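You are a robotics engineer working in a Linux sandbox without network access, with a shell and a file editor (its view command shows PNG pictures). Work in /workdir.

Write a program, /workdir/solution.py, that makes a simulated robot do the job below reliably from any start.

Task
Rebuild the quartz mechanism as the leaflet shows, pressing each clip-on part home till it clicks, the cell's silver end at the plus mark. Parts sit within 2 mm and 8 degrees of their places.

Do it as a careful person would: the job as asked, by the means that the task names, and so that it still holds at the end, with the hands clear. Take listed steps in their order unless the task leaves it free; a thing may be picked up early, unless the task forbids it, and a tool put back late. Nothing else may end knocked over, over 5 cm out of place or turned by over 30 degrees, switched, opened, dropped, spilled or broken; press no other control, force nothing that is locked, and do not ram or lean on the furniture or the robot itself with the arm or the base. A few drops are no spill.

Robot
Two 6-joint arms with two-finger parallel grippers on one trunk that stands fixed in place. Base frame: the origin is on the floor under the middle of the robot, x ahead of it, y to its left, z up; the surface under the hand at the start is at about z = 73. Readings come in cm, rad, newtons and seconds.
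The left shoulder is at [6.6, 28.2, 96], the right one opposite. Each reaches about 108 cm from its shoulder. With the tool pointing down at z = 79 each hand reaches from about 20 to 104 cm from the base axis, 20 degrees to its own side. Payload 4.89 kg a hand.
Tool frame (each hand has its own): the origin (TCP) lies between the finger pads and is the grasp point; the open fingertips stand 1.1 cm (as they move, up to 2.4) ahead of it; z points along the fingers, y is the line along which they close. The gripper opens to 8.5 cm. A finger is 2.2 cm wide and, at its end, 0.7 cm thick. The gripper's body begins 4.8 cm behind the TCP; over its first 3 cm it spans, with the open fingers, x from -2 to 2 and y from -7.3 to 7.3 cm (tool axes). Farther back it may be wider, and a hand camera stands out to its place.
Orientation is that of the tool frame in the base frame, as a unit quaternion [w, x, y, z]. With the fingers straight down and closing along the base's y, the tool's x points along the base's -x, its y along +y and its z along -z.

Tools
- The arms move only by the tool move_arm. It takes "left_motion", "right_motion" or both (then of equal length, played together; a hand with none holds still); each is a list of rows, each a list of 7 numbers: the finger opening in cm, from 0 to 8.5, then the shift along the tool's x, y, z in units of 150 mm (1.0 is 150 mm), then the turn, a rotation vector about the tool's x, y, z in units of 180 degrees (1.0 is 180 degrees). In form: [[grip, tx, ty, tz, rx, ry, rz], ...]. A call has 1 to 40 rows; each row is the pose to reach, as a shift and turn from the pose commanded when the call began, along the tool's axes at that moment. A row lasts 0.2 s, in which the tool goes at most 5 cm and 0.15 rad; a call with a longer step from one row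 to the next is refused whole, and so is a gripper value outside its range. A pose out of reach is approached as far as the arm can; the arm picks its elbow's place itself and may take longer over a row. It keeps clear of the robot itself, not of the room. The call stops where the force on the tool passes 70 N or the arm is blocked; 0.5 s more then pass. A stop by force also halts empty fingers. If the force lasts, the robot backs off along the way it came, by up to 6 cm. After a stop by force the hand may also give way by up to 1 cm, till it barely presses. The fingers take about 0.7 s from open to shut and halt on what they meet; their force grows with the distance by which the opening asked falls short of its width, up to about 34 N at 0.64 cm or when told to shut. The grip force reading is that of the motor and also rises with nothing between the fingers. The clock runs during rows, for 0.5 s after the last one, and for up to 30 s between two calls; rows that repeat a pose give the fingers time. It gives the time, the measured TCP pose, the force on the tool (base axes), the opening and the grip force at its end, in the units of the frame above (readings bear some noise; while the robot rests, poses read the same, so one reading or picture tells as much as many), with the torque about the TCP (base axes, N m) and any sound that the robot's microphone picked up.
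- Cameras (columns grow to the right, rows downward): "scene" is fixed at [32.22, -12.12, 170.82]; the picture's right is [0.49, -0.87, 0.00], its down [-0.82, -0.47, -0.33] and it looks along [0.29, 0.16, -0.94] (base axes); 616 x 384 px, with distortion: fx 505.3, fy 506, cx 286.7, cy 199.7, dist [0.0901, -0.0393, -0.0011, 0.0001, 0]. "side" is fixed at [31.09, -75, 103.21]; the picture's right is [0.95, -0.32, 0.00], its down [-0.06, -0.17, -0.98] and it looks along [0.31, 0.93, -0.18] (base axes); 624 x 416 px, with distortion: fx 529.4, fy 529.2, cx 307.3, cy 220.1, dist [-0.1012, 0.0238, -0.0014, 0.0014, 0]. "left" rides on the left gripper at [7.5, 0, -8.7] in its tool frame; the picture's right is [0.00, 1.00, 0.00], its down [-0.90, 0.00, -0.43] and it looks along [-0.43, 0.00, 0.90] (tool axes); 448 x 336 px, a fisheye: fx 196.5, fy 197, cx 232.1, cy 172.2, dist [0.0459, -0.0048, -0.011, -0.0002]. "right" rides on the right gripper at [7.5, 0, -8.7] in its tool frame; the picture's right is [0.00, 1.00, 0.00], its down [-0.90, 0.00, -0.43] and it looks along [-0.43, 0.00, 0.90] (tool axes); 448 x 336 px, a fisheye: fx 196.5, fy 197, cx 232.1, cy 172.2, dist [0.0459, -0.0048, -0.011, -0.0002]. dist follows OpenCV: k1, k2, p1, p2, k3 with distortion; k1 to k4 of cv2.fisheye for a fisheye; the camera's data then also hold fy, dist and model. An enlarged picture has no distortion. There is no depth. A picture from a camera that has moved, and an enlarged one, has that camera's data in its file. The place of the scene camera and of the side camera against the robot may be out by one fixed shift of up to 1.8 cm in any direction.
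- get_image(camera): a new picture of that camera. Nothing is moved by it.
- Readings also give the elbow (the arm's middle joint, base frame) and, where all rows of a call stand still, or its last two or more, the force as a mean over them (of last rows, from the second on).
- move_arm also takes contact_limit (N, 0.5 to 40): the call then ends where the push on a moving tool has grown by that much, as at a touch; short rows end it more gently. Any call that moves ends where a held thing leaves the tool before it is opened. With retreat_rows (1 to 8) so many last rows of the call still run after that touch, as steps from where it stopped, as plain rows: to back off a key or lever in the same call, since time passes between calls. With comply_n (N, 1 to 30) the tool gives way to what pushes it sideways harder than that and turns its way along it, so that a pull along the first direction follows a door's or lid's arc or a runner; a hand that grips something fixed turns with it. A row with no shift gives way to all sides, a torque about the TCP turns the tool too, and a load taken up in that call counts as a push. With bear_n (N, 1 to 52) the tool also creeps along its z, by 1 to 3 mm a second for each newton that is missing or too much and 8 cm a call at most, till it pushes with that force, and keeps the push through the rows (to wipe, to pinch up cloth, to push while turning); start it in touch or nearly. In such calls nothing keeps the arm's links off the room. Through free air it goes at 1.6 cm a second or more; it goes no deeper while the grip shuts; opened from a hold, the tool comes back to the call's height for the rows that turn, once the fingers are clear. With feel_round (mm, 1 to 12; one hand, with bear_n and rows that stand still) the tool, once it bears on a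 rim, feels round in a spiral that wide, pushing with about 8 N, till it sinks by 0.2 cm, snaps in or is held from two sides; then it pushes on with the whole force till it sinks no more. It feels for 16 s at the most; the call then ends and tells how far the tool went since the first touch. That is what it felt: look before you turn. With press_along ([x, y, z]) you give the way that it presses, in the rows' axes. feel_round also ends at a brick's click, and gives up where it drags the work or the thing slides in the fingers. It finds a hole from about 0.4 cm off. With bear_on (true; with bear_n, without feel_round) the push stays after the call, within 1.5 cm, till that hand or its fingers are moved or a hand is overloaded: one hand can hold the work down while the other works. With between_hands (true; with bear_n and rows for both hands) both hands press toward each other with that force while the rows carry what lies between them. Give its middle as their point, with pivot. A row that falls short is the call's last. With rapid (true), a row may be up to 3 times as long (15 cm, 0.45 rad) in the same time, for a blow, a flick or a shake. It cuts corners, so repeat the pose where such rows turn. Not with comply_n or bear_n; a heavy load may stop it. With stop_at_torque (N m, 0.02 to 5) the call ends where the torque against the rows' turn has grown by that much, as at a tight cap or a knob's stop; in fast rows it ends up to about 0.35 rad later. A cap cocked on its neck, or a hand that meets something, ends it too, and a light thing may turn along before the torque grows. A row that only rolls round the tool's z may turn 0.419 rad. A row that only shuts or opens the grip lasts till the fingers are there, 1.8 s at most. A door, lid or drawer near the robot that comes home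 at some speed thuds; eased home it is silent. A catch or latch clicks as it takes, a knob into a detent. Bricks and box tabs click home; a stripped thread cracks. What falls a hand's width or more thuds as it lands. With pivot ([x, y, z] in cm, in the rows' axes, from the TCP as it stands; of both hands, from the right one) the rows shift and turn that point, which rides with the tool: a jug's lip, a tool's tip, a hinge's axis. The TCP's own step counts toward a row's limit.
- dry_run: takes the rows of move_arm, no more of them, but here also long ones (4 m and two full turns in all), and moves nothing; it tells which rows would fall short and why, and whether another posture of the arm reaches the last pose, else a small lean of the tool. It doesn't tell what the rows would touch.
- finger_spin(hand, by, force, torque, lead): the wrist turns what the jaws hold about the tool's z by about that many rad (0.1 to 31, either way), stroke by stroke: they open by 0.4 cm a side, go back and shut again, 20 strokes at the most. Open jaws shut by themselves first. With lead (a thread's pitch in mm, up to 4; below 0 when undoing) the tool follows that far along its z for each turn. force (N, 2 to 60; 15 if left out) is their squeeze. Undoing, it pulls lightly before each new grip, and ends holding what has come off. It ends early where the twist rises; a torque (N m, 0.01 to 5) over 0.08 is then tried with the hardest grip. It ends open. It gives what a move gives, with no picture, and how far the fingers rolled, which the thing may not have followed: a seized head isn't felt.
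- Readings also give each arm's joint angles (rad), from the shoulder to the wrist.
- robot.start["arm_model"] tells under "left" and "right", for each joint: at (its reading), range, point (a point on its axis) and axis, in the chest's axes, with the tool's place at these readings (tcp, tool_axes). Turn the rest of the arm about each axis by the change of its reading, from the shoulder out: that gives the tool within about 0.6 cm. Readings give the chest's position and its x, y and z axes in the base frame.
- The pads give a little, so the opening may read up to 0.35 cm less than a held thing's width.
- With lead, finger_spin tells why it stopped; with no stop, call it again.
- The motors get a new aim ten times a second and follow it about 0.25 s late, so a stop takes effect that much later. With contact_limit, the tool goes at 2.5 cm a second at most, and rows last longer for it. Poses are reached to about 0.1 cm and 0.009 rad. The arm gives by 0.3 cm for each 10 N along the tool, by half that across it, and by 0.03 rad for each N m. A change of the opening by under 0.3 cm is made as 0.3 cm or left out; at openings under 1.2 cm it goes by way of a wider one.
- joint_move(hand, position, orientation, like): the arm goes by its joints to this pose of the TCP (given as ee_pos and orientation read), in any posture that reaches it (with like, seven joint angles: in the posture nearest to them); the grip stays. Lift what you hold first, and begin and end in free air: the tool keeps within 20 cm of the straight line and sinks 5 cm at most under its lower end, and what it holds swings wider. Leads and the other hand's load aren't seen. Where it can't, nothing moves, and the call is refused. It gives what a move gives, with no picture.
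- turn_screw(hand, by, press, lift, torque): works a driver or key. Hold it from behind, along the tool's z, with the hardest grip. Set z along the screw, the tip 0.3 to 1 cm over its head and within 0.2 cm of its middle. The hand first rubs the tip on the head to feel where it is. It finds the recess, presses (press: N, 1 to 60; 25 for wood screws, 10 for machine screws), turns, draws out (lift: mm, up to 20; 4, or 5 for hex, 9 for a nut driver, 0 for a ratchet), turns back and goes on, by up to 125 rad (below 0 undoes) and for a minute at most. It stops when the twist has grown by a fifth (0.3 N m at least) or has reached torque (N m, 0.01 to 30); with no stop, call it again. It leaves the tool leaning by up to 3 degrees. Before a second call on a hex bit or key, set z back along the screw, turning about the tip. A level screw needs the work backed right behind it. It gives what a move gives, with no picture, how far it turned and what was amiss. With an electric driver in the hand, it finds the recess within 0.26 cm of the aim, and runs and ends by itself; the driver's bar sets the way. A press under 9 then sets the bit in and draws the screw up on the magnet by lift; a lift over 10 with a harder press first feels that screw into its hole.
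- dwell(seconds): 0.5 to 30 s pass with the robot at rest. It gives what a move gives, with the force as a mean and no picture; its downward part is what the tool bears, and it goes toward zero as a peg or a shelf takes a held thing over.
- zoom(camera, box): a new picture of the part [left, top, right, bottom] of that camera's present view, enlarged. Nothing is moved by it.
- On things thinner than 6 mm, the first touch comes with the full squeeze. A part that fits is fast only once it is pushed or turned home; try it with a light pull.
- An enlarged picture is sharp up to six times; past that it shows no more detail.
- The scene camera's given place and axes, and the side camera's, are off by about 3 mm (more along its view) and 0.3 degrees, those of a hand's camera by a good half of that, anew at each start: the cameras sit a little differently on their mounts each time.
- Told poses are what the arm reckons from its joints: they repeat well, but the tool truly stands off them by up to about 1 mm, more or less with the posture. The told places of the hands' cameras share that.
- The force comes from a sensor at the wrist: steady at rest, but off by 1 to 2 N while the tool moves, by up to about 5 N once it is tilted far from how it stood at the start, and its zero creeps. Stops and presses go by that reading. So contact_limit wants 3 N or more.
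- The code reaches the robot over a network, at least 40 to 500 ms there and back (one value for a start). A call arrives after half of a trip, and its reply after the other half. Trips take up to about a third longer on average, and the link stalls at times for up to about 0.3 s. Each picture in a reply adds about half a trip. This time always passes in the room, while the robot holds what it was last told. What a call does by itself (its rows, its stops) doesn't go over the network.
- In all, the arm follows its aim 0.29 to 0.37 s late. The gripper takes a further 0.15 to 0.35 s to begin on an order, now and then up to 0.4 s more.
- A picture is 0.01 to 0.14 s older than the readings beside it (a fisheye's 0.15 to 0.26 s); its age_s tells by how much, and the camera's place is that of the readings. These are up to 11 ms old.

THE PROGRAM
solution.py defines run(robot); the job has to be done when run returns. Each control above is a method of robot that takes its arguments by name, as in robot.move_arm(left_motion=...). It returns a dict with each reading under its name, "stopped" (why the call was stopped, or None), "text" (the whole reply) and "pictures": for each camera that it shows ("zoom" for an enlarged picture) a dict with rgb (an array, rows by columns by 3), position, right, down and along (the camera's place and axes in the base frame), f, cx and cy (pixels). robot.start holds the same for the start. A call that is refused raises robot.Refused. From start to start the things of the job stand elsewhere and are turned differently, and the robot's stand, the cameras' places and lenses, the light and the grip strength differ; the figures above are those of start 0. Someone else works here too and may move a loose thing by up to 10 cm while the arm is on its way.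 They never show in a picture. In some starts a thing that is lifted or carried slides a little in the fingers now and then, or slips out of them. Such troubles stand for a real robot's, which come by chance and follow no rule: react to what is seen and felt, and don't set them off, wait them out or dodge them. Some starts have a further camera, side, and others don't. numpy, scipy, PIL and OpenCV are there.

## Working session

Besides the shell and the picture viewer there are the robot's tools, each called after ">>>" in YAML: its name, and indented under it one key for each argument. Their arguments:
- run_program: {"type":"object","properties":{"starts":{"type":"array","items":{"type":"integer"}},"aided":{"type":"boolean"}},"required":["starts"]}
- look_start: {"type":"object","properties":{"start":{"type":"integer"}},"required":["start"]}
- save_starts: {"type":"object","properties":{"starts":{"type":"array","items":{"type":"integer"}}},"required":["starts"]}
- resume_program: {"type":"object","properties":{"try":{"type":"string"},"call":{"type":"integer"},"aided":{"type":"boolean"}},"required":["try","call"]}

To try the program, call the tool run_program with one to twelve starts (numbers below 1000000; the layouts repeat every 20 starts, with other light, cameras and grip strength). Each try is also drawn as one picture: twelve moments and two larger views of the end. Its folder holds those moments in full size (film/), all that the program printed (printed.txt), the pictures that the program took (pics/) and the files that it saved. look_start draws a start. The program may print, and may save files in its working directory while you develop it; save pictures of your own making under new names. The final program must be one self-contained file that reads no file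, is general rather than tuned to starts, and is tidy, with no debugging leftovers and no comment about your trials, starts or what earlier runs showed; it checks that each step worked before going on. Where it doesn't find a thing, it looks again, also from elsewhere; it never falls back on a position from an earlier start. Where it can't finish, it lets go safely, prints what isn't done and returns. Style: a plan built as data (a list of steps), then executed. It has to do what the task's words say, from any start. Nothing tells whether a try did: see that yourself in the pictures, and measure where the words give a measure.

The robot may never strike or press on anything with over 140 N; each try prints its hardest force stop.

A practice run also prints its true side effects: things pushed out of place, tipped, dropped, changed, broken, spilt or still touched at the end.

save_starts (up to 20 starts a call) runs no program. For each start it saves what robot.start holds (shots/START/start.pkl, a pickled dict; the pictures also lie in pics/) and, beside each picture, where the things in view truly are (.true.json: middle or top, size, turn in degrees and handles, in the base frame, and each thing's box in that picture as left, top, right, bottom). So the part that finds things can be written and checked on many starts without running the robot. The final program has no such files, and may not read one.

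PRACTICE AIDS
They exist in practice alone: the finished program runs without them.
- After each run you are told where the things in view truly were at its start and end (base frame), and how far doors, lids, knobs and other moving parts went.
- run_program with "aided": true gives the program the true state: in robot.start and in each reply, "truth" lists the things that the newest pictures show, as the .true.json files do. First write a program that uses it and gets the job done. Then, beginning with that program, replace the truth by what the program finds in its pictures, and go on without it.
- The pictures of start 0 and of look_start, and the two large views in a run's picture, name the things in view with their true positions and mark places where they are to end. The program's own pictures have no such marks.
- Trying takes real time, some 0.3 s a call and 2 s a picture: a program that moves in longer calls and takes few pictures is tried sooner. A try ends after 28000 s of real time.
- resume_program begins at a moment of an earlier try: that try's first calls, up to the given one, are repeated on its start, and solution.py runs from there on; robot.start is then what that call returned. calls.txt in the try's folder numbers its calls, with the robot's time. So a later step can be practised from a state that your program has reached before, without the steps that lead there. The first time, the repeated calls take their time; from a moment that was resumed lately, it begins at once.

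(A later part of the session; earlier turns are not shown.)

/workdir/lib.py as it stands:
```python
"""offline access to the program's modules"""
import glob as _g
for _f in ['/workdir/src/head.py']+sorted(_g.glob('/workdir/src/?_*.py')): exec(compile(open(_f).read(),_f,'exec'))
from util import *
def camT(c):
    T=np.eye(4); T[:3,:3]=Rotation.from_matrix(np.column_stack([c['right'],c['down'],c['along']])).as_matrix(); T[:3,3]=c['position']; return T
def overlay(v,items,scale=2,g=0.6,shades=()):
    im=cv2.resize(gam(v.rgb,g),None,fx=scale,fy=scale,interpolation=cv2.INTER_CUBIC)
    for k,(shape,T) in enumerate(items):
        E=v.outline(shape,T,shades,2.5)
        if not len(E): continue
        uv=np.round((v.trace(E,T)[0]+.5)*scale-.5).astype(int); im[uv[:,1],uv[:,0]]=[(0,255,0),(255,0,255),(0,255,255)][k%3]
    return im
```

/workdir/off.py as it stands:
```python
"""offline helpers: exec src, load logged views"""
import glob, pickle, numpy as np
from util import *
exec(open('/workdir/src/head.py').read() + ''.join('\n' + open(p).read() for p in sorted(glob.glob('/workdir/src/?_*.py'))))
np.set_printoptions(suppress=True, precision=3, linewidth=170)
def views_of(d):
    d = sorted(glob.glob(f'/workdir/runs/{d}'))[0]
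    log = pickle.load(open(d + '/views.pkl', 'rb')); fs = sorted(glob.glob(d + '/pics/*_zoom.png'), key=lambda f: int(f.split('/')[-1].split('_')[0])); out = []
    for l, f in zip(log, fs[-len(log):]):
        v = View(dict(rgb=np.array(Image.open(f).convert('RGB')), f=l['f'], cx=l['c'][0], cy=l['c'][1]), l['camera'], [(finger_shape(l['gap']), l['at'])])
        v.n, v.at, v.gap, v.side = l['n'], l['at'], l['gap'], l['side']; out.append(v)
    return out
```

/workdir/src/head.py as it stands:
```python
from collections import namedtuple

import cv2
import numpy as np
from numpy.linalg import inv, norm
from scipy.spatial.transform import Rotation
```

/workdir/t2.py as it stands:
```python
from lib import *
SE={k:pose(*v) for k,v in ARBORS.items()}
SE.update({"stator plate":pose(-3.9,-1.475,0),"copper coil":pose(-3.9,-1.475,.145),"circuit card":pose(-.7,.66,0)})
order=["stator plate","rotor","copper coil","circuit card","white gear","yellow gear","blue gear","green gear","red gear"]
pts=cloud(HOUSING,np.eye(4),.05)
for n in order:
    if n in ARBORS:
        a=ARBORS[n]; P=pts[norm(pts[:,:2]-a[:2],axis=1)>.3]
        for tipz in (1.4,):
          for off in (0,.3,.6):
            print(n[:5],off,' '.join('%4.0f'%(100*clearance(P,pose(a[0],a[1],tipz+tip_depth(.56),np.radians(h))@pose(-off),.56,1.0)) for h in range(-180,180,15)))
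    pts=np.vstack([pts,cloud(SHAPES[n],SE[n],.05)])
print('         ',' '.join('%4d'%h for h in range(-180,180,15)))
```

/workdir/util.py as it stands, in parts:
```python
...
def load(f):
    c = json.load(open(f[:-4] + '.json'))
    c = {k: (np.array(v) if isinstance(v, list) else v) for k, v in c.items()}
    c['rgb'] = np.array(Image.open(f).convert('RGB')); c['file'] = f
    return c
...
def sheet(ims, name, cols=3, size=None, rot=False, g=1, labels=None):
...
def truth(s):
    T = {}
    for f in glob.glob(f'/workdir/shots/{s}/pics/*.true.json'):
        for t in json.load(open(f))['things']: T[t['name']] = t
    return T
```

```bash
cd /workdir && cat src/f_finding.py dev/trace.py dev/t6.py m14.py
```

```text
# ---------------------------------------------------------------- finding things on the table

TABLE = 73.0
CELLS, CORNER, PLAN_SIZE = 6.0, np.array([24.0, -42.0]), (456, 564)
LAYERS = (0.15, 1.1, 2.1)

# Brightness, redness and blueness, as logarithms relative to the table's wood.
TINTS = {"wood": (0, 0, 0), "smoke": (-0.35, 0.05, 0), "white": (0.4, -0.2, 0.28), "dark": (-0.65, -0.18, 0.26),
         "yellow": (0.2, -0.09, -0.34), "blue": (0.1, -0.43, 0.56), "green": (-0.1, -0.55, -0.06),
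         "red": (-0.1, 0.5, 0.25), "copper": (-0.45, 0.42, -0.38)}
TINT_SPREAD = np.array([0.13, 0.06, 0.06], np.float32)


def disc(r):
    return ring_edge(0, 0, r, 0, r / 3)[:, :2]


def oblong(x0, x1, y0, y1):
    return box(x0, x1, y0, y1, 0, 0).outline


# How things look from above: patches of tint, how high they lie over the thing's foot, and the
# turns to try, in degrees.
Mark = namedtuple("Mark", "patches height turns")
ANY_TURN, FACING = range(0, 360, 10), range(-130, -49, 2)
MARKS = {
    "housing": Mark([("dark", oblong(-5, 5, -4.75, 4.8)), ("white", oblong(-7.2, -5.3, -5.3, 5.3)),
                     ("white", oblong(5.3, 7.2, -5.3, 5.3))], 0, FACING),
    "leaflet": Mark([("white", oblong(-21, 21, 0, 0.8)), ("wood", oblong(-21, 21, -2, -0.3)),
                     ("wood", oblong(-24, -21.3, 0, 1)), ("wood", oblong(21.3, 24, 0, 1))], 0.15, FACING),
    "stator plate": Mark([("white", SHAPES["stator plate"][0].outline)], 0.15, ANY_TURN),
    "copper coil": Mark([("copper", oblong(-0.45, 0.45, -1.05, 1.05))], 0.6, ANY_TURN[:18]),
    "bridge plate": Mark([("dark", SHAPES["bridge plate"][0].outline)], 0.25, ANY_TURN),
    "hanger plate": Mark([("white", SHAPES["hanger plate"][0].outline)], 0.15, ANY_TURN),
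    "blue gear": Mark([("blue", disc(1.3))], 0.15, [0]),
    "red gear": Mark([("red", disc(1.5))], 0.15, [0]),
    "green gear": Mark([("green", disc(0.8))], 0.15, [0]),
    "red cell": Mark([("red", oblong(-2.42, 1.36, -0.7, 0.7)), ("white", oblong(1.4, 2.45, -0.6, 0.6))],
                     1.0, ANY_TURN),
    "yellow gear": Mark([("yellow", disc(1.4))], 0.15, [0]),
    "white gear": Mark([("white", disc(1.2))], 0.15, [0]),
    "setting wheel": Mark([("dark", disc(0.78))], 1.0, [0]),
    "rotor": Mark([("dark", disc(0.38))], 1.0, [0]),
    "smoky cover": Mark([("smoke", oblong(-5.03, 5.03, -2.94, 2.94))], 1.5, range(0, 180, 6)),
}


def board_mark(board, names):
    """A board looks like the parts that are still on it."""
    patches = [(tint, outline + at[:2]) for name, at in BOARDS[board].items() if name in names and name in MARKS
               for tint, outline in MARKS[name].patches]
    return Mark(patches, 2.1, FACING)


def tint_shares(view):
    """How much each pixel looks like each tint; None if the view shows too little of the table."""
    r, g, b = np.log(view.smooth + 4).transpose(2, 0, 1)
    colour = np.dstack([(r + g + b) / 3, r - g, b - g])
    wood = (np.abs(colour[..., 1] - 0.24) < 0.15) & (np.abs(colour[..., 2] + 0.28) < 0.18)
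    if wood.mean() < 0.1:
        return None
    wood &= colour[..., 0] > np.percentile(colour[wood, 0], 90) - 0.5
    colour -= np.median(colour[wood], axis=0)
    light, weight = (cv2.blur(np.float32(m), (201, 201)) for m in (colour[..., 0] * wood, wood))
    colour[..., 0] -= light / (weight + 0.05)
    misfit = (((colour[:, :, None] - np.float32(list(TINTS.values()))) / TINT_SPREAD) ** 2).sum(axis=3)
    shares = np.exp((misfit.min(axis=2, keepdims=True) - misfit) / 2)
    return shares / shares.sum(axis=2, keepdims=True)


def stencil(outlines, size, origin):
    """The share of each cell of a plan that these outlines cover."""
    image = np.zeros(size, np.uint8)
    for outline in outlines:
        corners = np.round((outline * CELLS + origin)[:, ::-1] * 16).astype(np.int32)
        cv2.fillPoly(image, [corners], 255, cv2.LINE_8, 4)
    return np.float32(image / 255)


class TablePlan:
    """The tints of the table as seen from above, at several heights; all views agree at the true one."""

    def __init__(self, views):
        cells = np.dstack(np.meshgrid(*map(np.arange, PLAN_SIZE), indexing="ij")) / CELLS + CORNER
        seen = [(view, shares) for view in views if (shares := tint_shares(view)) is not None]
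        self.layers = []
        for height in LAYERS:
            points = np.dstack([cells, np.full(PLAN_SIZE, TABLE + height)])
            total = np.zeros((*PLAN_SIZE, len(TINTS)), np.float32)
            for view, shares in seen:
                pixels = view.project(points)
                clear = view.inside(pixels) & (pixels[..., 1] < view.finger_row)
                column, row = np.round(pixels[clear]).astype(int).T
                total[clear] += view.f * shares[row, column]
            total /= total.sum(axis=2, keepdims=True) + 1e-6
            self.layers.append(dict(zip(TINTS, total.transpose(2, 0, 1).copy())))

    def find(self, mark):
        """The pose at which the mark fits best, with a score from 0 to 1."""
        half = int(max(norm(outline, axis=1).max() for _, outline in mark.patches) * CELLS) + 8
        tints = {tint for tint, _ in mark.patches}
        best = Fit(np.eye(4), 0.0)
        for turn in np.radians(mark.turns):
            masks = [stencil([outline @ pose(yaw=turn)[:2, :2].T], (2 * half + 1,) * 2, half)
                     for _, outline in mark.patches]
            near, far = (cv2.dilate(sum(masks), cv2.getStructuringElement(cv2.MORPH_ELLIPSE, (k, k))) > 0
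                         for k in (3, 11))
            around = np.float32(far & ~near)
            for height, layer in zip(LAYERS, self.layers):
                if height < mark.height - 0.5:
                    continue
                def mean(image, mask):
                    return cv2.filter2D(image, -1, mask / mask.sum(), borderType=cv2.BORDER_CONSTANT).clip(0, 1)
                score = np.mean([np.sqrt(mean(layer[tint], mask))
                                 for (tint, _), mask in zip(mark.patches, masks)], axis=0) ** 2
                if "wood" not in tints:
                    score *= mean(layer["wood"] + layer["smoke"] * ("smoke" not in tints), around)
                cell = np.unravel_index(score.argmax(), PLAN_SIZE)
                if score[cell] > best.support:
                    x, y = np.array(cell) / CELLS + CORNER
                    best = Fit(pose(x, y, TABLE + max(round(height - mark.height), 0), turn), float(score[cell]))
        return best

    def erase(self, outlines, T):
        """Makes what has been accounted for look like bare wood."""
        placed = [outline @ T[:2, :2].T + T[:2, 3] for outline in outlines]
        gone = cv2.dilate(stencil(placed, PLAN_SIZE, -CORNER * CELLS), np.ones((7, 7))) > 0
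        for layer in self.layers:
            for tint, image in layer.items():
                image[gone] = tint == "wood"

# ======== development wrapper
import time as _time, pickle as _pickle
from PIL import Image as _Image
_LOG = []
class Traced:
    def __init__(s, robot):
        s._r = robot; s.start = robot.start; s.Refused = robot.Refused; s.n = 0; s.last = robot.start
    def __getattr__(s, name):
        f = getattr(s._r, name)
        def call(**kw):
            rep = f(**kw); s.n += 1; s.last = rep
            side = 'left' if 'left_motion' in kw or kw.get('camera') == 'left' or kw.get('hand') == 'left' else 'right'
            if name == 'move_arm':
                rows = kw.get(side + '_motion'); opt = {k: v for k, v in kw.items() if 'motion' not in k}
                extra = [l[:l.find(';')] if l.startswith('stopped') else l for l in rep['text'].splitlines() if not l.startswith(('left', 'right', 'clock', 'chest')) and l.strip()]
                print(f" c{s.n} t{rep['clock']:.0f} {side[0]} n{len(rows)} g{rows[-1][0]:.2f} {opt or ''} -> {rep[side+'_ee_pos']} gap {rep[side+'_finger_gap']} gf {rep[side+'_gripper_force']} F {rep.get(side+'_mean force', rep[side+'_contact_force'])}", ' | '.join(extra)[:260])
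            return rep
        return call
_fit0, _search0, _count = fit, search, [0]
def _overlay(v, items, shades=(), scale=2):
    im = cv2.resize((255 * (v.rgb / 255.) ** 0.7).astype(np.uint8), None, fx=scale, fy=scale, interpolation=cv2.INTER_CUBIC)
    for k, (shape, T) in enumerate(items):
        E = v.outline(shape, T, shades, 3)
        if not len(E): continue
        uv = np.round((v.trace(E, T)[0] + .5) * scale - .5).astype(int); im[uv[:, 1], uv[:, 0]] = [(0, 255, 0), (255, 0, 255)][k % 2]; im[uv[:, 1], uv[:, 0] + 1] = [(0, 255, 0), (255, 0, 255)][k % 2]
    return im[::-1, ::-1]
def _name(shape):
    return 'housing' if shape is HOUSING else next((k for k, v in SHAPES.items() if v is shape), 'other')
def fit(shape, T, views, play, shades=(), **kw):
    out = _fit0(shape, T, views, play, shades, **kw); _count[0] += 1
    ref = kw.get('prior', T); ref = T if ref is None else ref; F = kw.get('frame', ref); F = ref if F is None else F
    d = untwist(inv(F) @ out.pose @ inv(ref) @ F); dp = F[:3, :3].T @ (out.pose[:3, 3] - ref[:3, 3])
    print(f"   fit{_count[0]} {_name(shape)} pic{[getattr(v,'n','?') for v in views]} sup {out.support:.2f} at {out.pose[:3,3].round(3)} yaw {np.degrees(yaw_of(out.pose)):.2f} d {dp.round(3)} r {np.degrees(d[3:]).round(1)}")
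    _Image.fromarray(_overlay(views[-1], [(shape, out.pose)], shades)).save(f'fit{_count[0]:03d}.jpg', quality=88)
    return out
_look0, _views = Hand.look, [0]
def _look(self, *a, **k):
    v = _look0(self, *a, **k); v.n = self.robot.n
    _LOG.append(dict(n=v.n, side=self.side, at=self.at, gap=self.gap, camera=v.camera, f=v.f, c=v.centre))
    _pickle.dump(_LOG, open('views.pkl', 'wb'))
    return v
Hand.look = _look
np.set_printoptions(suppress=True)
import sys as _sys, atexit as _atexit
_sys.stdout = open('log.txt', 'w', buffering=1)
def run(robot):
    robot = Traced(robot)
    hands = {s: Hand(robot, s) for s in ('right', 'left')}
    for s, h in hands.items():
        h.go(pose(*h.aim[:2, 3], 109, np.pi), pose(49.5, {'left': 24, 'right': -16}[s], 109, np.pi), grip=2.0, rest=3); print('CAL', h.calibrate(), h.mount[:3, 3])
    for x in (49.5, 72.5):
        for s, h in hands.items():
            y = {'left': 24, 'right': -16}[s]
            h.go(pose(x, y, 109, np.pi), grip=8.5, rest=4)
            for dx in (-12.5, 8.5):
                for dy in (-11.5, 11.5):
                    h.look(np.array([x + dx, y + dy, 73]), 13.5)
            h.look(np.array([x - 2, y, 73]), 27)
from off import *
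import sys,time
def survey(V):
    for v in V: v.finger_row=v.project(carry(v.at,(1.2,0,-tip_depth(v.gap)-.1)))[1]
    plan=TablePlan(V); out={}
    for n in ['housing','leaflet','parts board','gear board','red cell','yellow gear','white gear','setting wheel','rotor','smoky cover']:
        m=board_mark(n,BOARDS[n]) if n in BOARDS else MARKS[n]
        f=out[n]=plan.find(m)
        ol=[o for t,o in m.patches if t!='wood']+([oblong(-1.4,1.4,4,5.9),oblong(-7.2,7.2,-5.35,5.35)] if n=='housing' else [])+([SLOTS[k][0].outline+BOARDS[n][k][:2] for k in SLOTS] if n=='parts board' else [])
        plan.erase(ol,f.pose)
        out[n+'2']=plan.find(m).support if n not in ('housing','leaflet','parts board','gear board') else 0
    return out
for s in map(int,sys.argv[1:]):
    t0=time.time(); V=views_of(f'024_start{s}')[2:]; out=survey([v for i,v in enumerate(V) if i%5<4]); T=truth(s); line=[]
    for n,f in out.items():
        if n.endswith('2'): continue
        ref={'parts board':('copper coil',),'gear board':('blue gear',)}.get(n)
        P=f.pose@pose(*BOARDS[n][ref[0]]) if ref else f.pose; t=T.get(ref[0] if ref else n)
        e=f' e{norm(P[:2,3]-t["centre"][:2]):.1f} z{P[2,3]-t["foot_top_z"][0]:.0f}'+(f' a{np.degrees(wrap(yaw_of(P)-np.radians(t["yaw"]),np.pi if "cover" in n else 2*np.pi)):.0f}' if n in('parts board','gear board','red cell','smoky cover') else '') if t else f' {P[:2,3].round(1)} {np.degrees(yaw_of(P)):.0f}'
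        line.append(f'{n[:4]} {f.support:.2f}'+(f'/{out[n+"2"]:.2f}' if out[n+'2'] else '')+e)
    print(s,f'{time.time()-t0:.0f}s',' | '.join(line))
```

```bash
cd /workdir && cat dev/t2.py
```

```text
ORDER = ["stator plate", "rotor", "copper coil", "circuit card", "white gear", "yellow gear", "blue gear", "green gear", "red gear", "bridge plate", "silver contact", "gold contact", "smoky cover", "hanger plate", "setting wheel", "red cell"]
START0 = {"stator plate": (68.27, -15.96, 74.86, -89), "copper coil": (61.69, -6.66, 74.86, -89), "hanger plate": (67.04, -21.77, 74.86, -89), "bridge plate": (67.67, -8.36, 74.86, -89),
  "circuit card": (61.79, -11.85, 74, -89), "gold contact": (61.87, -17.47, 74, -89), "silver contact": (61.84, -21.78, 74, -89), "rotor": (56.8, 2.9, 73, 0), "white gear": (57.9, -.3, 73, 0), "yellow gear": (67, 23.9, 73, 0),
  "blue gear": (55.5, 31.6, 74.87, 0), "red gear": (58.9, 21.1, 74.87, 0), "green gear": (51.9, 24.6, 74.87, 0), "smoky cover": (50.6, 6.2, 73, -99), "setting wheel": (81.7, -17.5, 73, 0), "red cell": (42, 6, 73, -36)}
TRAVEL = 84.0
def above(T, z=TRAVEL):
    return pose(z=max(z - T[2, 3], 0)) @ T
def travel(h, T, **kw):
    h.go(above(h.aim), above(T), T, **kw)
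def phases(name, T):
    p = PARTS[name].period
    return [T @ pose(yaw=k * p / 5) for k in range(5)] if 0 < p < 1 else [T]
RADIUS = {n: max(norm(cloud(s, np.eye(4))[:, :2], axis=1)) for n, s in SHAPES.items()}
def level(T): return pose(*T[:3, 3], yaw_of(T))
def do_part(robot, h, name, H, where, placed):
    part, shape = PARTS[name], SHAPES[name]; T = where[name]; print('=====', name, robot.n)
    round_ = part.period < 1
    opening = min(part.width + 1.0, 8.5)
    obst = np.vstack([cloud(SHAPES[n], P) for n, P in where.items() if n != name] + [cloud(HOUSING + [box(-7.2, 7.2, -5.35, 5.35, -1.47, -.9), box(-5.6, 5.6, -5.35, 5.35, -1.47, 0)], H)])
    def grasp(T):
        if round_:
            c = [pose(*T[:3, 3], a) @ part.grip for a in np.radians(np.arange(0, 360, 10))]
        else: c = [level(T) @ part.grip] + ([level(T) @ part.grip @ pose(yaw=np.pi)] if name == 'red cell' and 0 else [])
        return max((hand_at(g, part.width) for g in c), key=lambda G: min(clearance(obst, G, part.width, opening), .6) - .1 * abs(wrap(yaw_of(G) - np.pi)))
    G = grasp(T)
    travel(h, pose(z=3.0) @ G, grip=8.5 if part.width > 2 else 3, rest=3)
    v = h.look(T[:3, 3] + (0, 0, .6), RADIUS[name] + 1.2)
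    thin = name in ('circuit card', 'gold contact', 'silver contact')
    play = [.3, .3, .03 if thin or name == 'rotor' else .1, .1 if name == 'circuit card' else .002, .1 if 'contact' in name else .002, .1]
    starts = phases(name, T) if not thin else [T @ twist(turn=np.array([a, 0, 0] if name == 'circuit card' else [0, a, 0])) for a in (-.087, .087)]
    f = fit(shape, search(shape, starts, v, .17 if thin else .4)[0].pose, [v], play)
    T = f.pose; G0 = G; G = grasp(T) if not round_ else twist(T[:3, 3] - where[name][:3, 3]) @ G
    if thin: G = twist(carry(T, (0, 0, 1.6)) - carry(level(T), (0, 0, 1.6))) @ G
    h.go(pose(z=1.2) @ G, grip=opening); h.settle(pose(z=1.2) @ G, .05, 2)
    touched = h.lower(1.2, 3); print('grasp miss', touched, (inv(G) @ h.at)[:3, 3].round(3))
    h.fingers(0); h.sounds = []
    held = inv(h.at) @ (pose(*T[:3, 3], yaw_of(T)) if not thin else inv(twist(G[:3, 3] - h.at[:3, 3])) @ G @ inv(hand_at(part.grip, part.width)))
    if 'contact' in name: held = held @ pose(z=1.55) @ twist(turn=(0, .105 if 'silver' in name else -.105, 0)) @ pose(z=-1.55)
    h.rise(2.5, rest=3)
    def inhand(held, v):
        P = h.at @ held
        P = search(shape, phases(name, P), v, .25)[0].pose if round_ else P
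        f = fit(shape, P, [v], [.1, .05, .03, .03 if 'contact' in name else .003, .02, .01 if not round_ else .05], frame=h.at @ pose(z=.2 - tip_depth(h.gap)))
        out = inv(h.at) @ f.pose; print('in hand', out[:3, 3].round(3), np.degrees(tilt_of(out)).round(1)); return out
    held = inhand(held, h.look((h.at @ held)[:3, 3] + (0, 0, .6), RADIUS[name] + 1.2))
    def target(H, held):
        if round_:
            R = H @ part.seat @ pose(yaw=yaw_of(part.grip)) @ inv(held @ pose(yaw=-yaw_of(held)))
            return R
        return H @ part.seat @ inv(held)
    shades = [(SHAPES[n], H @ PARTS[n].seat) for n in placed]
    hover = max(part.entry + .5, 2.6 if name in ('stator plate', 'rotor') else 0, 3.2 if name == 'smoky cover' else 0)
    travel(h, pose(z=hover) @ target(H, held), rest=3)
    vs = [h.look(H[:3, 3], 7.5), h.look((h.at @ held)[:3, 3] + (0, 0, .2), RADIUS[name] + 1.6)]
    held = inhand(held, vs[1])
    Hh = fit(HOUSING, search(HOUSING, [H], vs[0], .3, shades + [(shape, h.at @ held)])[0].pose, vs, [.1, .1, .1, .002, .002, .003], shades + [(shape, h.at @ held)], reaches=(8, 6, 4, 3, 2, 2)).pose
    assert norm(Hh[:3, 3] - H[:3, 3]) < .2
    Hh = pose(*Hh[:3, 3], yaw_of(Hh)); S = target(Hh, held)
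    up = part.entry + .25
    if hover - up > .5: h.lower(hover - up, 3)
    h.go(pose(z=up) @ S); h.settle(pose(z=up) @ S, .035, 3)
    def rel(): return (inv(Hh @ part.seat) @ h.at @ held)[:3, 3].round(3)
    stop = .5 if name == 'stator plate' else -.2
    bias = (h.aim[:3, 3] - h.at[:3, 3]) * (1, 1, 0)
    for z in (part.entry + .12, part.entry + .12, part.entry, part.entry - .15, part.entry - .3, part.entry - .45, part.entry - .6):
        h.send([twist(bias + (0, 0, z)) @ S] * 2); print('step', round(z, 2), rel(), h.force, bias.round(3), h.sounds)
        bias += .7 * (S[:3, 3] - h.at[:3, 3]) * (1, 1, 0)
        if rel()[2] < part.entry - .3: break
    top = h.aim; touched = True
    end = twist(bias) @ S; h.send(h.line(top, end, .15) + [end] * 2); print('down', rel(), h.force, h.sounds)
    def press(depths, show):
        top = h.aim; side = np.zeros(3)
        for d in depths:
            h.send([twist(side + (0, 0, -d)) @ top] * 3); print('press', d, show(), h.force, h.sounds)
            side[:2] += .012 * h.force[:2]
            if h.sounds or show()[2] < -.15: break
        h.send([twist(side * .3) @ top] * 2)
    if name == 'red cell': robot.get_image(camera='side'); h.look((Hh @ part.seat)[:3, 3], 4)
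    if name == 'hanger plate':
        o = do_part.other; K = Hh @ hand_at(tips(-3, -3, 2.9, -90, roll=35), 0)
        o.go(pose(z=3) @ K @ pose(z=15), pose(z=1) @ K, grip=0); print('hold', o.lower(1.5, 3), (inv(K) @ o.at)[:3, 3]); o.send([pose(z=-.25) @ o.aim] * 3); print(o.force)
        robot.get_image(camera='scene'); robot.get_image(camera='side'); robot.get_image(camera='left'); robot.get_image(camera='right')
    if part.push is not None and not h.sounds: press((.2, .4, .6, .8, 1.0, 1.2, 1.4), rel)
    elif touched: h.send([pose(z=.05) @ h.aim])
    if name == 'hanger plate': o.rise(1.5); o.go(o.aim @ pose(z=15), pose(42, 42, 103, np.pi))
    g0 = h.gap; h.fingers(max(h.gap + .35, .62)); assert h.gap > g0 + .15; h.rise(.6, .3); h.rise(2.5, rest=2)
    h.look((Hh @ part.seat)[:3, 3], RADIUS[name] + 1.6)
    if part.push is not None and not h.sounds and name != 'stator plate':
        P = Hh @ part.seat @ hand_at(part.push, 0)
        h.go(above(h.aim, P[2, 3] + 3), pose(z=3) @ P, grip=0); h.go(pose(z=1) @ P); h.settle(pose(z=1) @ P, .06, 1)
        h.lower(1.3, 3); print('touch', (inv(P) @ h.at)[:3, 3].round(3))
        press((.3, .6, .9, 1.2, 1.5, 1.8), lambda: (inv(P) @ h.at)[:3, 3].round(3))
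        h.rise(3)
    h.sounds = []
    h.go(h.aim, grip=8.5, rest=4)
    v = h.look((Hh @ part.seat)[:3, 3], RADIUS[name] + 1.6)
    P = Hh @ part.seat
    f = fit(shape, search(shape, phases(name, P), v, .15, shades)[0].pose, [v], [.1, .1, .05, .01, .01, .05], shades + [(HOUSING, Hh)]); print('SEATED', name, untwist(inv(P) @ f.pose).round(3))
    where[name] = P; placed.append(name)
def run(robot):
    robot = Traced(robot)
    if RESUME:
        robot.n, H, where, placed, hands, cur = _pickle.load(open(RESUME, 'rb')); H = pose(64.05, 7.73, 74.48, -np.pi / 2)
        for s, d in hands.items(): hands[s] = h = Hand.__new__(Hand); h.__dict__.update(d); h.robot = robot
    else:
        H = pose(63.988, 7.76, 74.46, -np.pi / 2)
        where = {n: pose(*v[:3], np.radians(v[3])) for n, v in START0.items()}
        hands = {s: Hand(robot, s) for s in ('right', 'left')}
        placed, cur = [], None
    park = {s: pose(42, h.pivot[1], 103, np.pi) for s, h in hands.items()}
    for s, h in hands.items():
        if not RESUME: h.go(pose(50, h.at[1, 3], 98, np.pi), grip=2.0, rest=3); print(h.calibrate()); h.go(park[s])
    for name in ORDER[len(placed):LAST]:
        _pickle.dump((robot.n, H, where, placed, {s: {k: v for k, v in h.__dict__.items() if k != 'robot'} for s, h in hands.items()}, cur), open(f'ck{len(placed)}.pkl', 'wb'))
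        s = 'left' if where[name][1, 3] > 12 else 'right'
        if cur and cur != s: hands[cur].go(above(hands[cur].aim, 90), park[cur])
        cur = s
        do_part.other = hands['left']
        do_part(robot, hands[s], name, H, where, placed)
    _pickle.dump((robot.n, H, where, placed, {s: {k: v for k, v in h.__dict__.items() if k != 'robot'} for s, h in hands.items()}, cur), open(f'ck{len(placed)}.pkl', 'wb')); print('END', robot.n)
RESUME, LAST = '/workdir/runs/021_start0/ck14.pkl', 16
```

```bash
cd /workdir && cat off.py util.py show.py brief.py && python3 - <<'E'
from util import *
import numpy as np
for s in range(20):
    T=truth(s)
    if s==0: print(list(T)); print(T['red cell'])
    H=[v for k,v in T.items() if 'hous' in k or 'base' in k or 'case' in k]
    h=np.array(H[0]['centre'][:2]) if H else None
    d=lambda p,side: np.hypot(p[0]-6,p[1]-42*side)
    far=[(k[:5],int(d(v['centre'],-1)),int(d(v['centre'],1))) for k,v in T.items() if k in('rotor','white gear','yellow gear','smoky cover','setting wheel','red cell','hanger plate','bridge plate','red gear')]
    print(s,h, None if h is None else (int(d(h,-1)),int(d(h,1))), ' '.join(f'{a}{b}/{c}' for a,b,c in far))
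E
```

```text
"""offline helpers: exec src, load logged views"""
import glob, pickle, numpy as np
from util import *
exec(open('/workdir/src/head.py').read() + ''.join('\n' + open(p).read() for p in sorted(glob.glob('/workdir/src/?_*.py'))))
np.set_printoptions(suppress=True, precision=3, linewidth=170)
def views_of(d):
    d = sorted(glob.glob(f'/workdir/runs/{d}'))[0]
    log = pickle.load(open(d + '/views.pkl', 'rb')); fs = sorted(glob.glob(d + '/pics/*_zoom.png'), key=lambda f: int(f.split('/')[-1].split('_')[0])); out = []
    for l, f in zip(log, fs[-len(log):]):
        v = View(dict(rgb=np.array(Image.open(f).convert('RGB')), f=l['f'], cx=l['c'][0], cy=l['c'][1]), l['camera'], [(finger_shape(l['gap']), l['at'])])
        v.n, v.at, v.gap, v.side = l['n'], l['at'], l['gap'], l['side']; out.append(v)
    return out
import glob, json, numpy as np, cv2
from PIL import Image
def load(f):
    c = json.load(open(f[:-4] + '.json'))
    c = {k: (np.array(v) if isinstance(v, list) else v) for k, v in c.items()}
    c['rgb'] = np.array(Image.open(f).convert('RGB')); c['file'] = f
    return c
def pics(run, pat='zoom'):
    return [load(f) for f in sorted(glob.glob(f'/workdir/runs/{run}*/pics/*{pat}.png'))]
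def gam(im, g=0.6):
    return (255 * (im / 255.) ** g).astype(np.uint8)
def sheet(ims, name, cols=3, size=None, rot=False, g=1, labels=None):
    out = []
    size = size or (ims[0].shape[1], ims[0].shape[0])
    if np.isscalar(size): size = (size, size)
    for i, im in enumerate(ims):
        if im.dtype != np.uint8: im = np.clip(im, 0, 255).astype(np.uint8)
        if im.ndim == 2: im = np.dstack([im] * 3)
        if rot: im = im[::-1, ::-1]
        im = cv2.resize(gam(im, g), size, interpolation=cv2.INTER_CUBIC if size[0] > im.shape[1] else cv2.INTER_AREA).copy()
        cv2.putText(im, str(labels[i] if labels else i), (4, 16), 0, 0.55, (0, 255, 255), 2)
        out.append(im)
    while len(out) % cols: out.append(np.zeros_like(out[0]))
    Image.fromarray(np.vstack([np.hstack(out[i:i + cols]) for i in range(0, len(out), cols)])).save(f'/workdir/v/{name}.png')
def truth(s):
    T = {}
    for f in glob.glob(f'/workdir/shots/{s}/pics/*.true.json'):
        for t in json.load(open(f))['things']: T[t['name']] = t
    return T
import sys,glob
from util import *
run=sys.argv[1]; ids=[int(a) for a in sys.argv[2:]]
d=sorted(glob.glob(f'/workdir/runs/{run}*'))[0]
ims=[np.array(Image.open(f'{d}/fit{i:03d}.jpg')) for i in ids]
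n=len(ims); cols=n if n<=3 else 2 if n==4 else 3 if n<=9 else 4
sheet(ims,'a',cols,{1:896,2:700,3:560,4:450}[cols],labels=ids)
import sys,glob,re
d=sorted(glob.glob(f'/workdir/runs/{sys.argv[1]}*'))[0]
a,b=(int(sys.argv[2]),int(sys.argv[3])) if len(sys.argv)>3 else (0,10**9)
n=0
for l in open(d+'/log.txt'):
    m=re.match(r' c(\d+)',l)
    if m: n=int(m[1])
    if not a<=n<=b: continue
    if m and len(sys.argv)<=3 and not re.search(r'\] \w',l.split(' F ')[-1].replace('stopped in row','')): continue
    print(l.rstrip()[:230].replace('the force on the tool changed by as much as was asked','touch'))
['stator plate', 'copper coil', 'rotor', 'white gear', 'yellow gear', 'blue gear', 'red gear', 'green gear', 'circuit card', 'bridge plate', 'gold contact', 'silver contact', 'smoky cover', 'setting wheel', 'hanger plate', 'red cell']
{'name': 'red cell', 'centre': [42.0, 6.0, 73.7], 'size': [5.0, 1.4, 1.4], 'yaw': -36.0, 'tilt': 0, 'foot_top_z': [73.0, 74.4], 'box': [102, 53, 121, 80]}
0 None None rotor67/64 white66/66 yello89/63 red g82/56 bridg69/80 smoky65/57 setti79/96 hange65/89 red c60/50
1 None None rotor49/52 white67/40 yello80/57 red g75/52 bridg59/75 smoky87/36 setti34/75 hange55/85 red c43/59
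2 None None rotor54/60 white60/44 yello88/56 red g72/46 bridg54/72 smoky49/52 setti63/73 hange49/82 red c34/68
3 None None rotor78/51 white81/79 yello92/64 red g82/61 bridg73/85 smoky52/66 setti64/50 hange66/92 red c57/89
4 None None rotor76/64 white85/62 yello58/41 red g87/53 bridg59/71 smoky71/39 setti53/53 hange55/81 red c38/65
5 None None rotor97/74 white73/74 yello100/66 red g95/67 bridg78/87 smoky75/60 setti70/65 hange73/95 red c64/81
6 None None rotor80/79 white98/53 yello88/68 red g94/66 bridg66/78 smoky77/50 setti73/90 hange62/87 red c54/62
7 None None rotor73/73 white101/67 yello95/82 red g89/70 bridg74/87 smoky73/64 setti51/85 hange68/93 red c65/96
8 None None rotor65/63 white88/45 yello59/53 red g86/63 bridg68/79 smoky44/74 setti78/82 hange64/88 red c55/76
9 None None rotor82/62 white57/50 yello88/62 red g88/57 bridg63/67 smoky69/40 setti54/57 hange56/76 red c63/50
10 None None rotor79/88 white70/82 yello90/76 red g81/63 bridg73/92 smoky51/76 setti62/75 hange71/101 red c50/87
11 None None rotor91/45 white74/66 yello62/44 red g76/47 bridg58/74 smoky92/59 setti55/56 hange55/85 red c36/67
12 None None rotor96/54 white68/48 yello91/49 red g78/61 bridg66/82 smoky47/68 setti76/97 hange64/92 red c56/71
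13 None None rotor83/63 white96/51 yello74/52 red g93/67 bridg75/85 smoky49/74 setti74/58 hange69/92 red c73/74
14 None None rotor97/60 white87/40 yello91/66 red g87/53 bridg66/72 smoky61/49 setti66/56 hange59/81 red c49/60
15 None None rotor53/56 white55/48 yello77/33 red g76/53 bridg60/76 smoky61/47 setti46/86 hange56/86 red c46/78
16 None None rotor90/54 white73/63 yello78/51 red g98/82 bridg77/88 smoky84/61 setti84/104 hange72/95 red c63/69
17 None None rotor46/53 white78/61 yello71/38 red g61/55 bridg53/81 smoky46/60 setti59/83 hange50/92 red c33/75
18 None None rotor84/88 white77/57 yello93/78 red g94/71 bridg71/87 smoky68/65 setti81/97 hange68/96 red c57/71
19 None None rotor68/39 white99/59 yello82/42 red g85/64 bridg64/75 smoky70/45 setti51/55 hange56/83 red c46/72
```

```bash
cd /workdir && ls runs/021_start0/pics | head -40; ls runs/021_start0/pics | grep side; grep -v "fit[0-9]" runs/023_start0/log.txt | cut -c1-170 | head -70
```

```text
425_zoom.json
425_zoom.png
427_zoom.json
427_zoom.png
433_zoom.json
433_zoom.png
435_zoom.json
435_zoom.png
436_zoom.json
436_zoom.png
445_scene.json
445_scene.png
446_side.json
446_side.png
447_left.json
447_left.png
448_right.json
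448_right.png
460_zoom.json
460_zoom.png
462_zoom.json
462_zoom.png
464_zoom.json
464_zoom.png
472_zoom.json
472_zoom.png
474_zoom.json
474_zoom.png
475_zoom.json
475_zoom.png
446_side.json
446_side.png
===== setting wheel 404
 c405 t780 r n14 g3.00  -> [81.86, -17.41, 78.88] gap 2.99 gf 0.1 F [0.61, 0.35, 0.62] 
 c407 t783 r n1 g2.50  -> [81.82, -17.32, 77.12] gap 2.48 gf 0.0 F [0.3, 0.5, 1.3] 
 c408 t786 r n9 g2.50  -> [81.8, -17.33, 77.1] gap 2.48 gf 0.0 F [0.7, 0.5, 1.1] 
 c409 t789 r n9 g2.50  -> [81.8, -17.33, 77.12] gap 2.48 gf 0.1 F [0.6, 0.9, 1.6] 
 c410 t791 r n4 g2.50 {'contact_limit': 3} -> [81.84, -17.33, 75.9] gap 2.48 gf 0.0 F [0.2, 0.4, 0.7] 
grasp miss False [-0.149 -0.141  0.004]
 c411 t793 r n2 g0.00  -> [81.85, -17.33, 75.91] gap 1.5 gf 33.8 F [0.14, 0.37, 0.82] 
 c412 t795 r n5 g0.00  -> [81.84, -17.36, 78.4] gap 1.5 gf 33.7 F [0.37, 0.32, 0.52] 
in hand [ 0.103  0.008 -2.883] 1.0
 c414 t799 r n13 g0.00  -> [63.96, 4.87, 81.43] gap 1.5 gf 34.1 F [0.7, 0.77, 0.28] 
in hand [ 0.129  0.01  -2.891] 0.0
 c417 t802 r n1 g0.00  -> [64.02, 4.94, 81.11] gap 1.5 gf 33.9 F [0.5, 0.9, 0.2] 
 c418 t805 r n9 g0.00  -> [63.94, 4.87, 81.09] gap 1.5 gf 33.8 F [0.3, 0.4, 0.7] 
 c419 t808 r n9 g0.00  -> [63.95, 4.96, 81.1] gap 1.5 gf 34.2 F [0.6, 1.3, 1.0] 
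 c420 t811 r n9 g0.00  -> [63.94, 4.91, 81.1] gap 1.5 gf 33.8 F [0.9, 0.8, 0.5] 
 c421 t813 r n2 g0.00  -> [63.92, 4.94, 81.02] gap 1.5 gf 34.0 F [0.5, 0.7, 1.0] 
step 0.9 [-0.065  0.006  1.077] [0.5 0.7 1. ] [-0.08  -0.054 -0.   ] []
 c422 t814 r n2 g0.00  -> [63.83, 4.89, 81.0] gap 1.5 gf 33.5 F [1.0, 0.4, 0.4] 
step 0.9 [-0.015 -0.084  1.057] [1.  0.4 0.4] [-0.102 -0.092 -0.   ] []
 c423 t816 r n2 g0.00  -> [63.99, 4.84, 80.91] gap 1.5 gf 34.2 F [0.5, 1.1, 0.5] 
step 0.78 [0.035 0.075 0.967] [0.5 1.1 0.5] [-0.06  -0.094 -0.   ] []
 c424 t817 r n2 g0.00  -> [63.88, 4.85, 80.71] gap 1.5 gf 33.5 F [0.3, 0.7, 0.4] 
step 0.63 [ 0.025 -0.035  0.767] [0.3 0.7 0.4] [-0.13  -0.062 -0.   ] []
 c425 t819 r n2 g0.00  -> [63.85, 4.91, 80.55] gap 1.5 gf 34.0 F [0.6, 0.7, 1.4] 
step 0.48 [-0.035 -0.064  0.607] [0.6 0.7 1.4] [-0.124 -0.037 -0.   ] []
 c426 t820 r n2 g0.00  -> [63.82, 4.91, 80.47] gap 1.5 gf 33.8 F [0.3, 0.4, 0.7] 
step 0.33 [-0.035 -0.094  0.527] [0.3 0.4 0.7] [-0.096 -0.054 -0.   ] []
 c427 t822 r n2 g0.00  -> [63.91, 4.9, 80.31] gap 1.5 gf 34.4 F [-1.8, 0.6, 1.8] 
step 0.18 [-0.025 -0.004  0.367] [-1.8  0.6  1.8] [-0.047 -0.07  -0.   ] []
 c428 t824 r n4 g0.00  -> [63.91, 4.88, 80.1] gap 1.5 gf 34.5 F [-0.75, 0.5, 1.29] 
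down [-0.005 -0.004  0.157] [-0.75  0.5   1.29] []
 c429 t826 r n3 g0.00  -> [63.9, 4.88, 80.09] gap 1.5 gf 33.5 F [-1.14, -0.06, 4.74] 
press 0.2 [-0.005 -0.014  0.147] [-1.14 -0.06  4.74] []
 c430 t828 r n3 g0.00  -> [63.9, 4.89, 80.08] gap 1.5 gf 34.0 F [-2.19, -0.76, 8.99] 
press 0.4 [-0.015 -0.014  0.137] [-2.19 -0.76  8.99] []
 c431 t829 r n3 g0.00  -> [63.9, 4.9, 80.07] gap 1.5 gf 33.7 F [-3.29, -1.35, 12.99] 
press 0.6 [-0.024 -0.009  0.126] [-3.29 -1.35 12.99] []
 c432 t831 r n3 g0.00  -> [63.87, 4.9, 79.98] gap 1.5 gf 33.4 F [-2.73, -1.31, 14.84] heard: snap
press 0.8 [-0.03  -0.033  0.036] [-2.73 -1.31 14.84] ['heard: snap']
 c433 t832 r n2 g0.00  -> [63.9, 4.8, 80.02] gap 1.5 gf 34.1 F [-1.0, 1.0, -0.6] 
 c434 t834 r n2 g1.85  -> [63.89, 4.8, 80.13] gap 1.84 gf 0.1 F [-0.53, 0.5, 0.16] 
 c435 t836 r n2 g1.85  -> [63.89, 4.8, 80.68] gap 1.84 gf 0.1 F [0.2, 0.6, 0.6] 
 c436 t838 r n4 g1.85  -> [63.91, 4.83, 83.16] gap 1.84 gf 0.1 F [0.45, 0.82, 0.63] 
 c438 t841 r n5 g8.50  -> [63.91, 4.83, 83.15] gap 8.53 gf 0.0 F [0.5, 1.05, 0.55] 
SEATED setting wheel [ 0.064 -0.023 -0.007 -0.001  0.    -0.   ]
===== red cell 439
 c440 t848 r n24 g3.00  -> [42.06, 5.9, 79.16] gap 2.99 gf 0.0 F [0.71, 0.73, 0.55] 
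 c442 t851 r n1 g2.44  -> [42.04, 6.0, 77.35] gap 2.48 gf 0.2 F [-0.3, 1.0, 0.9] 
 c443 t854 r n9 g2.44  -> [42.09, 6.05, 77.34] gap 2.48 gf 0.0 F [-0.2, 0.7, 0.9] 
 c444 t857 r n9 g2.44  -> [42.07, 6.08, 77.31] gap 2.48 gf 0.1 F [0.3, 0.6, 1.2] 
 c445 t859 r n4 g2.44 {'contact_limit': 3} -> [42.04, 6.06, 76.12] gap 2.48 gf 0.1 F [0.1, -0.1, 0.8] 
grasp miss False [0.047 0.007 0.247]
 c446 t861 r n2 g0.00  -> [42.04, 6.06, 76.12] gap 1.36 gf 34.0 F [0.22, 0.32, 0.68] 
 c447 t863 r n5 g0.00  -> [42.06, 6.08, 78.6] gap 1.36 gf 33.6 F [0.02, -0.03, 0.41] 
in hand [-0.024  0.012 -3.125] 0.7
 c449 t868 r n13 g0.00  -> [67.47, 7.71, 79.75] gap 1.36 gf 33.8 F [0.98, 1.01, 0.39] 
in hand [-0.01   0.014 -3.124] 0.9
 c452 t871 r n1 g0.00  -> [67.59, 7.67, 79.61] gap 1.36 gf 33.8 F [0.8, 0.8, 0.6] 
 c453 t874 r n9 g0.00  -> [67.53, 7.64, 79.62] gap 1.36 gf 33.6 F [0.2, 0.5, 0.9] 
 c454 t876 r n9 g0.00  -> [67.54, 7.62, 79.57] gap 1.36 gf 33.6 F [-0.1, 0.6, 0.9] 
 c455 t880 r n9 g0.00  -> [67.53, 7.62, 79.59] gap 1.36 gf 33.8 F [0.2, 0.4, 0.3] 
 c456 t881 r n2 g0.00  -> [67.51, 7.64, 79.49] gap 1.36 gf 33.7 F [0.4, 0.1, 0.4] 
step 1.12 [-0.05   0.019  1.256] [0.4 0.1 0.4] [-0.081 -0.065 -0.   ] []
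 c457 t883 r n2 g0.00  -> [67.43, 7.58, 79.49] gap 1.36 gf 33.7 F [0.2, 0.2, 0.7] 
step 1.12 [ 0.01  -0.061  1.256] [0.2 0.2 0.7] [-0.102 -0.104 -0.   ] []
 c458 t884 r n2 g0.00  -> [67.44, 7.58, 79.4] gap 1.36 gf 33.6 F [0.7, 0.8, 1.6] 
step 1.0 [ 0.01  -0.051  1.166] [0.7 0.8 1.6] [-0.068 -0.1   -0.   ] []
 c459 t886 r n2 g0.00  -> [67.5, 7.59, 79.19] gap 1.36 gf 33.1 F [0.2, 1.3, 0.9] 
step 0.85 [0.    0.009 0.956] [0.2 1.3 0.9] [-0.04  -0.097 -0.   ] []
```

```bash
cd /workdir && python3 - <<'E'
from util import *
import numpy as np
a=load('runs/021_start0/pics/446_side.png'); b=load('start0/pics/000_side.png'); c=load('runs/021_start0/pics/447_left.png')
sheet([a['rgb'],b['rgb']],'a',2,(936,624),g=.7)
for s in range(20):
    T=truth(s); t=[(k,v['centre'],v['tilt'],v['foot_top_z']) for k,v in T.items() if k in('rotor','white gear','yellow gear','smoky cover','setting wheel','red cell') and (v['tilt'] or v['foot_top_z'][0]>73.05)]
    if t: print(s,t)
E
ls runs/ | head -40; cat shots/0/pics/000_scene.true.json | python3 -c "import json,sys; d=json.load(sys.stdin); print({k:v for k,v in d.items() if k!='things'})"
```

```text
3 [('red cell', [61.9, -27.5, 74.3], 13, [73.0, 75.5])]
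5 [('yellow gear', [72.3, 34.1, 74.7], 0, [74.0, 75.4]), ('red cell', [64.0, -14.7, 74.7], 0, [74.0, 75.4])]
8 [('red cell', [55.0, -16.9, 74.7], 0, [74.0, 75.4])]
9 [('setting wheel', [42.9, -1.6, 74.6], 0, [74.0, 75.1])]
12 [('red cell', [53.8, -11.2, 74.7], 0, [74.0, 75.4])]
13 [('red cell', [67.1, -0.7, 73.7], 45, [72.7, 74.7])]
15 [('white gear', [36.3, 4.7, 75.7], 1, [74.9, 76.5]), ('red cell', [49.0, -23.8, 74.7], 0, [74.0, 75.4])]
19 [('red cell', [46.5, -18.3, 74.7], 15, [73.8, 75.6])]
002_start0
003_start0
004_start0
005_start0
006_start0
007_start0
008_start0
009_start0
010_start0
011_start0
012_start0
013_start0
014_start0
015_start0
016_start0
017_start0
018_start0
019_start0
020_start0
021_start0
022_start0
023_start0
024_start0
024_start1
024_start2
024_start3
024_start4
024_start5
024_start6
024_start7
024_start8
024_start9
{'time_s': 0.0}
```

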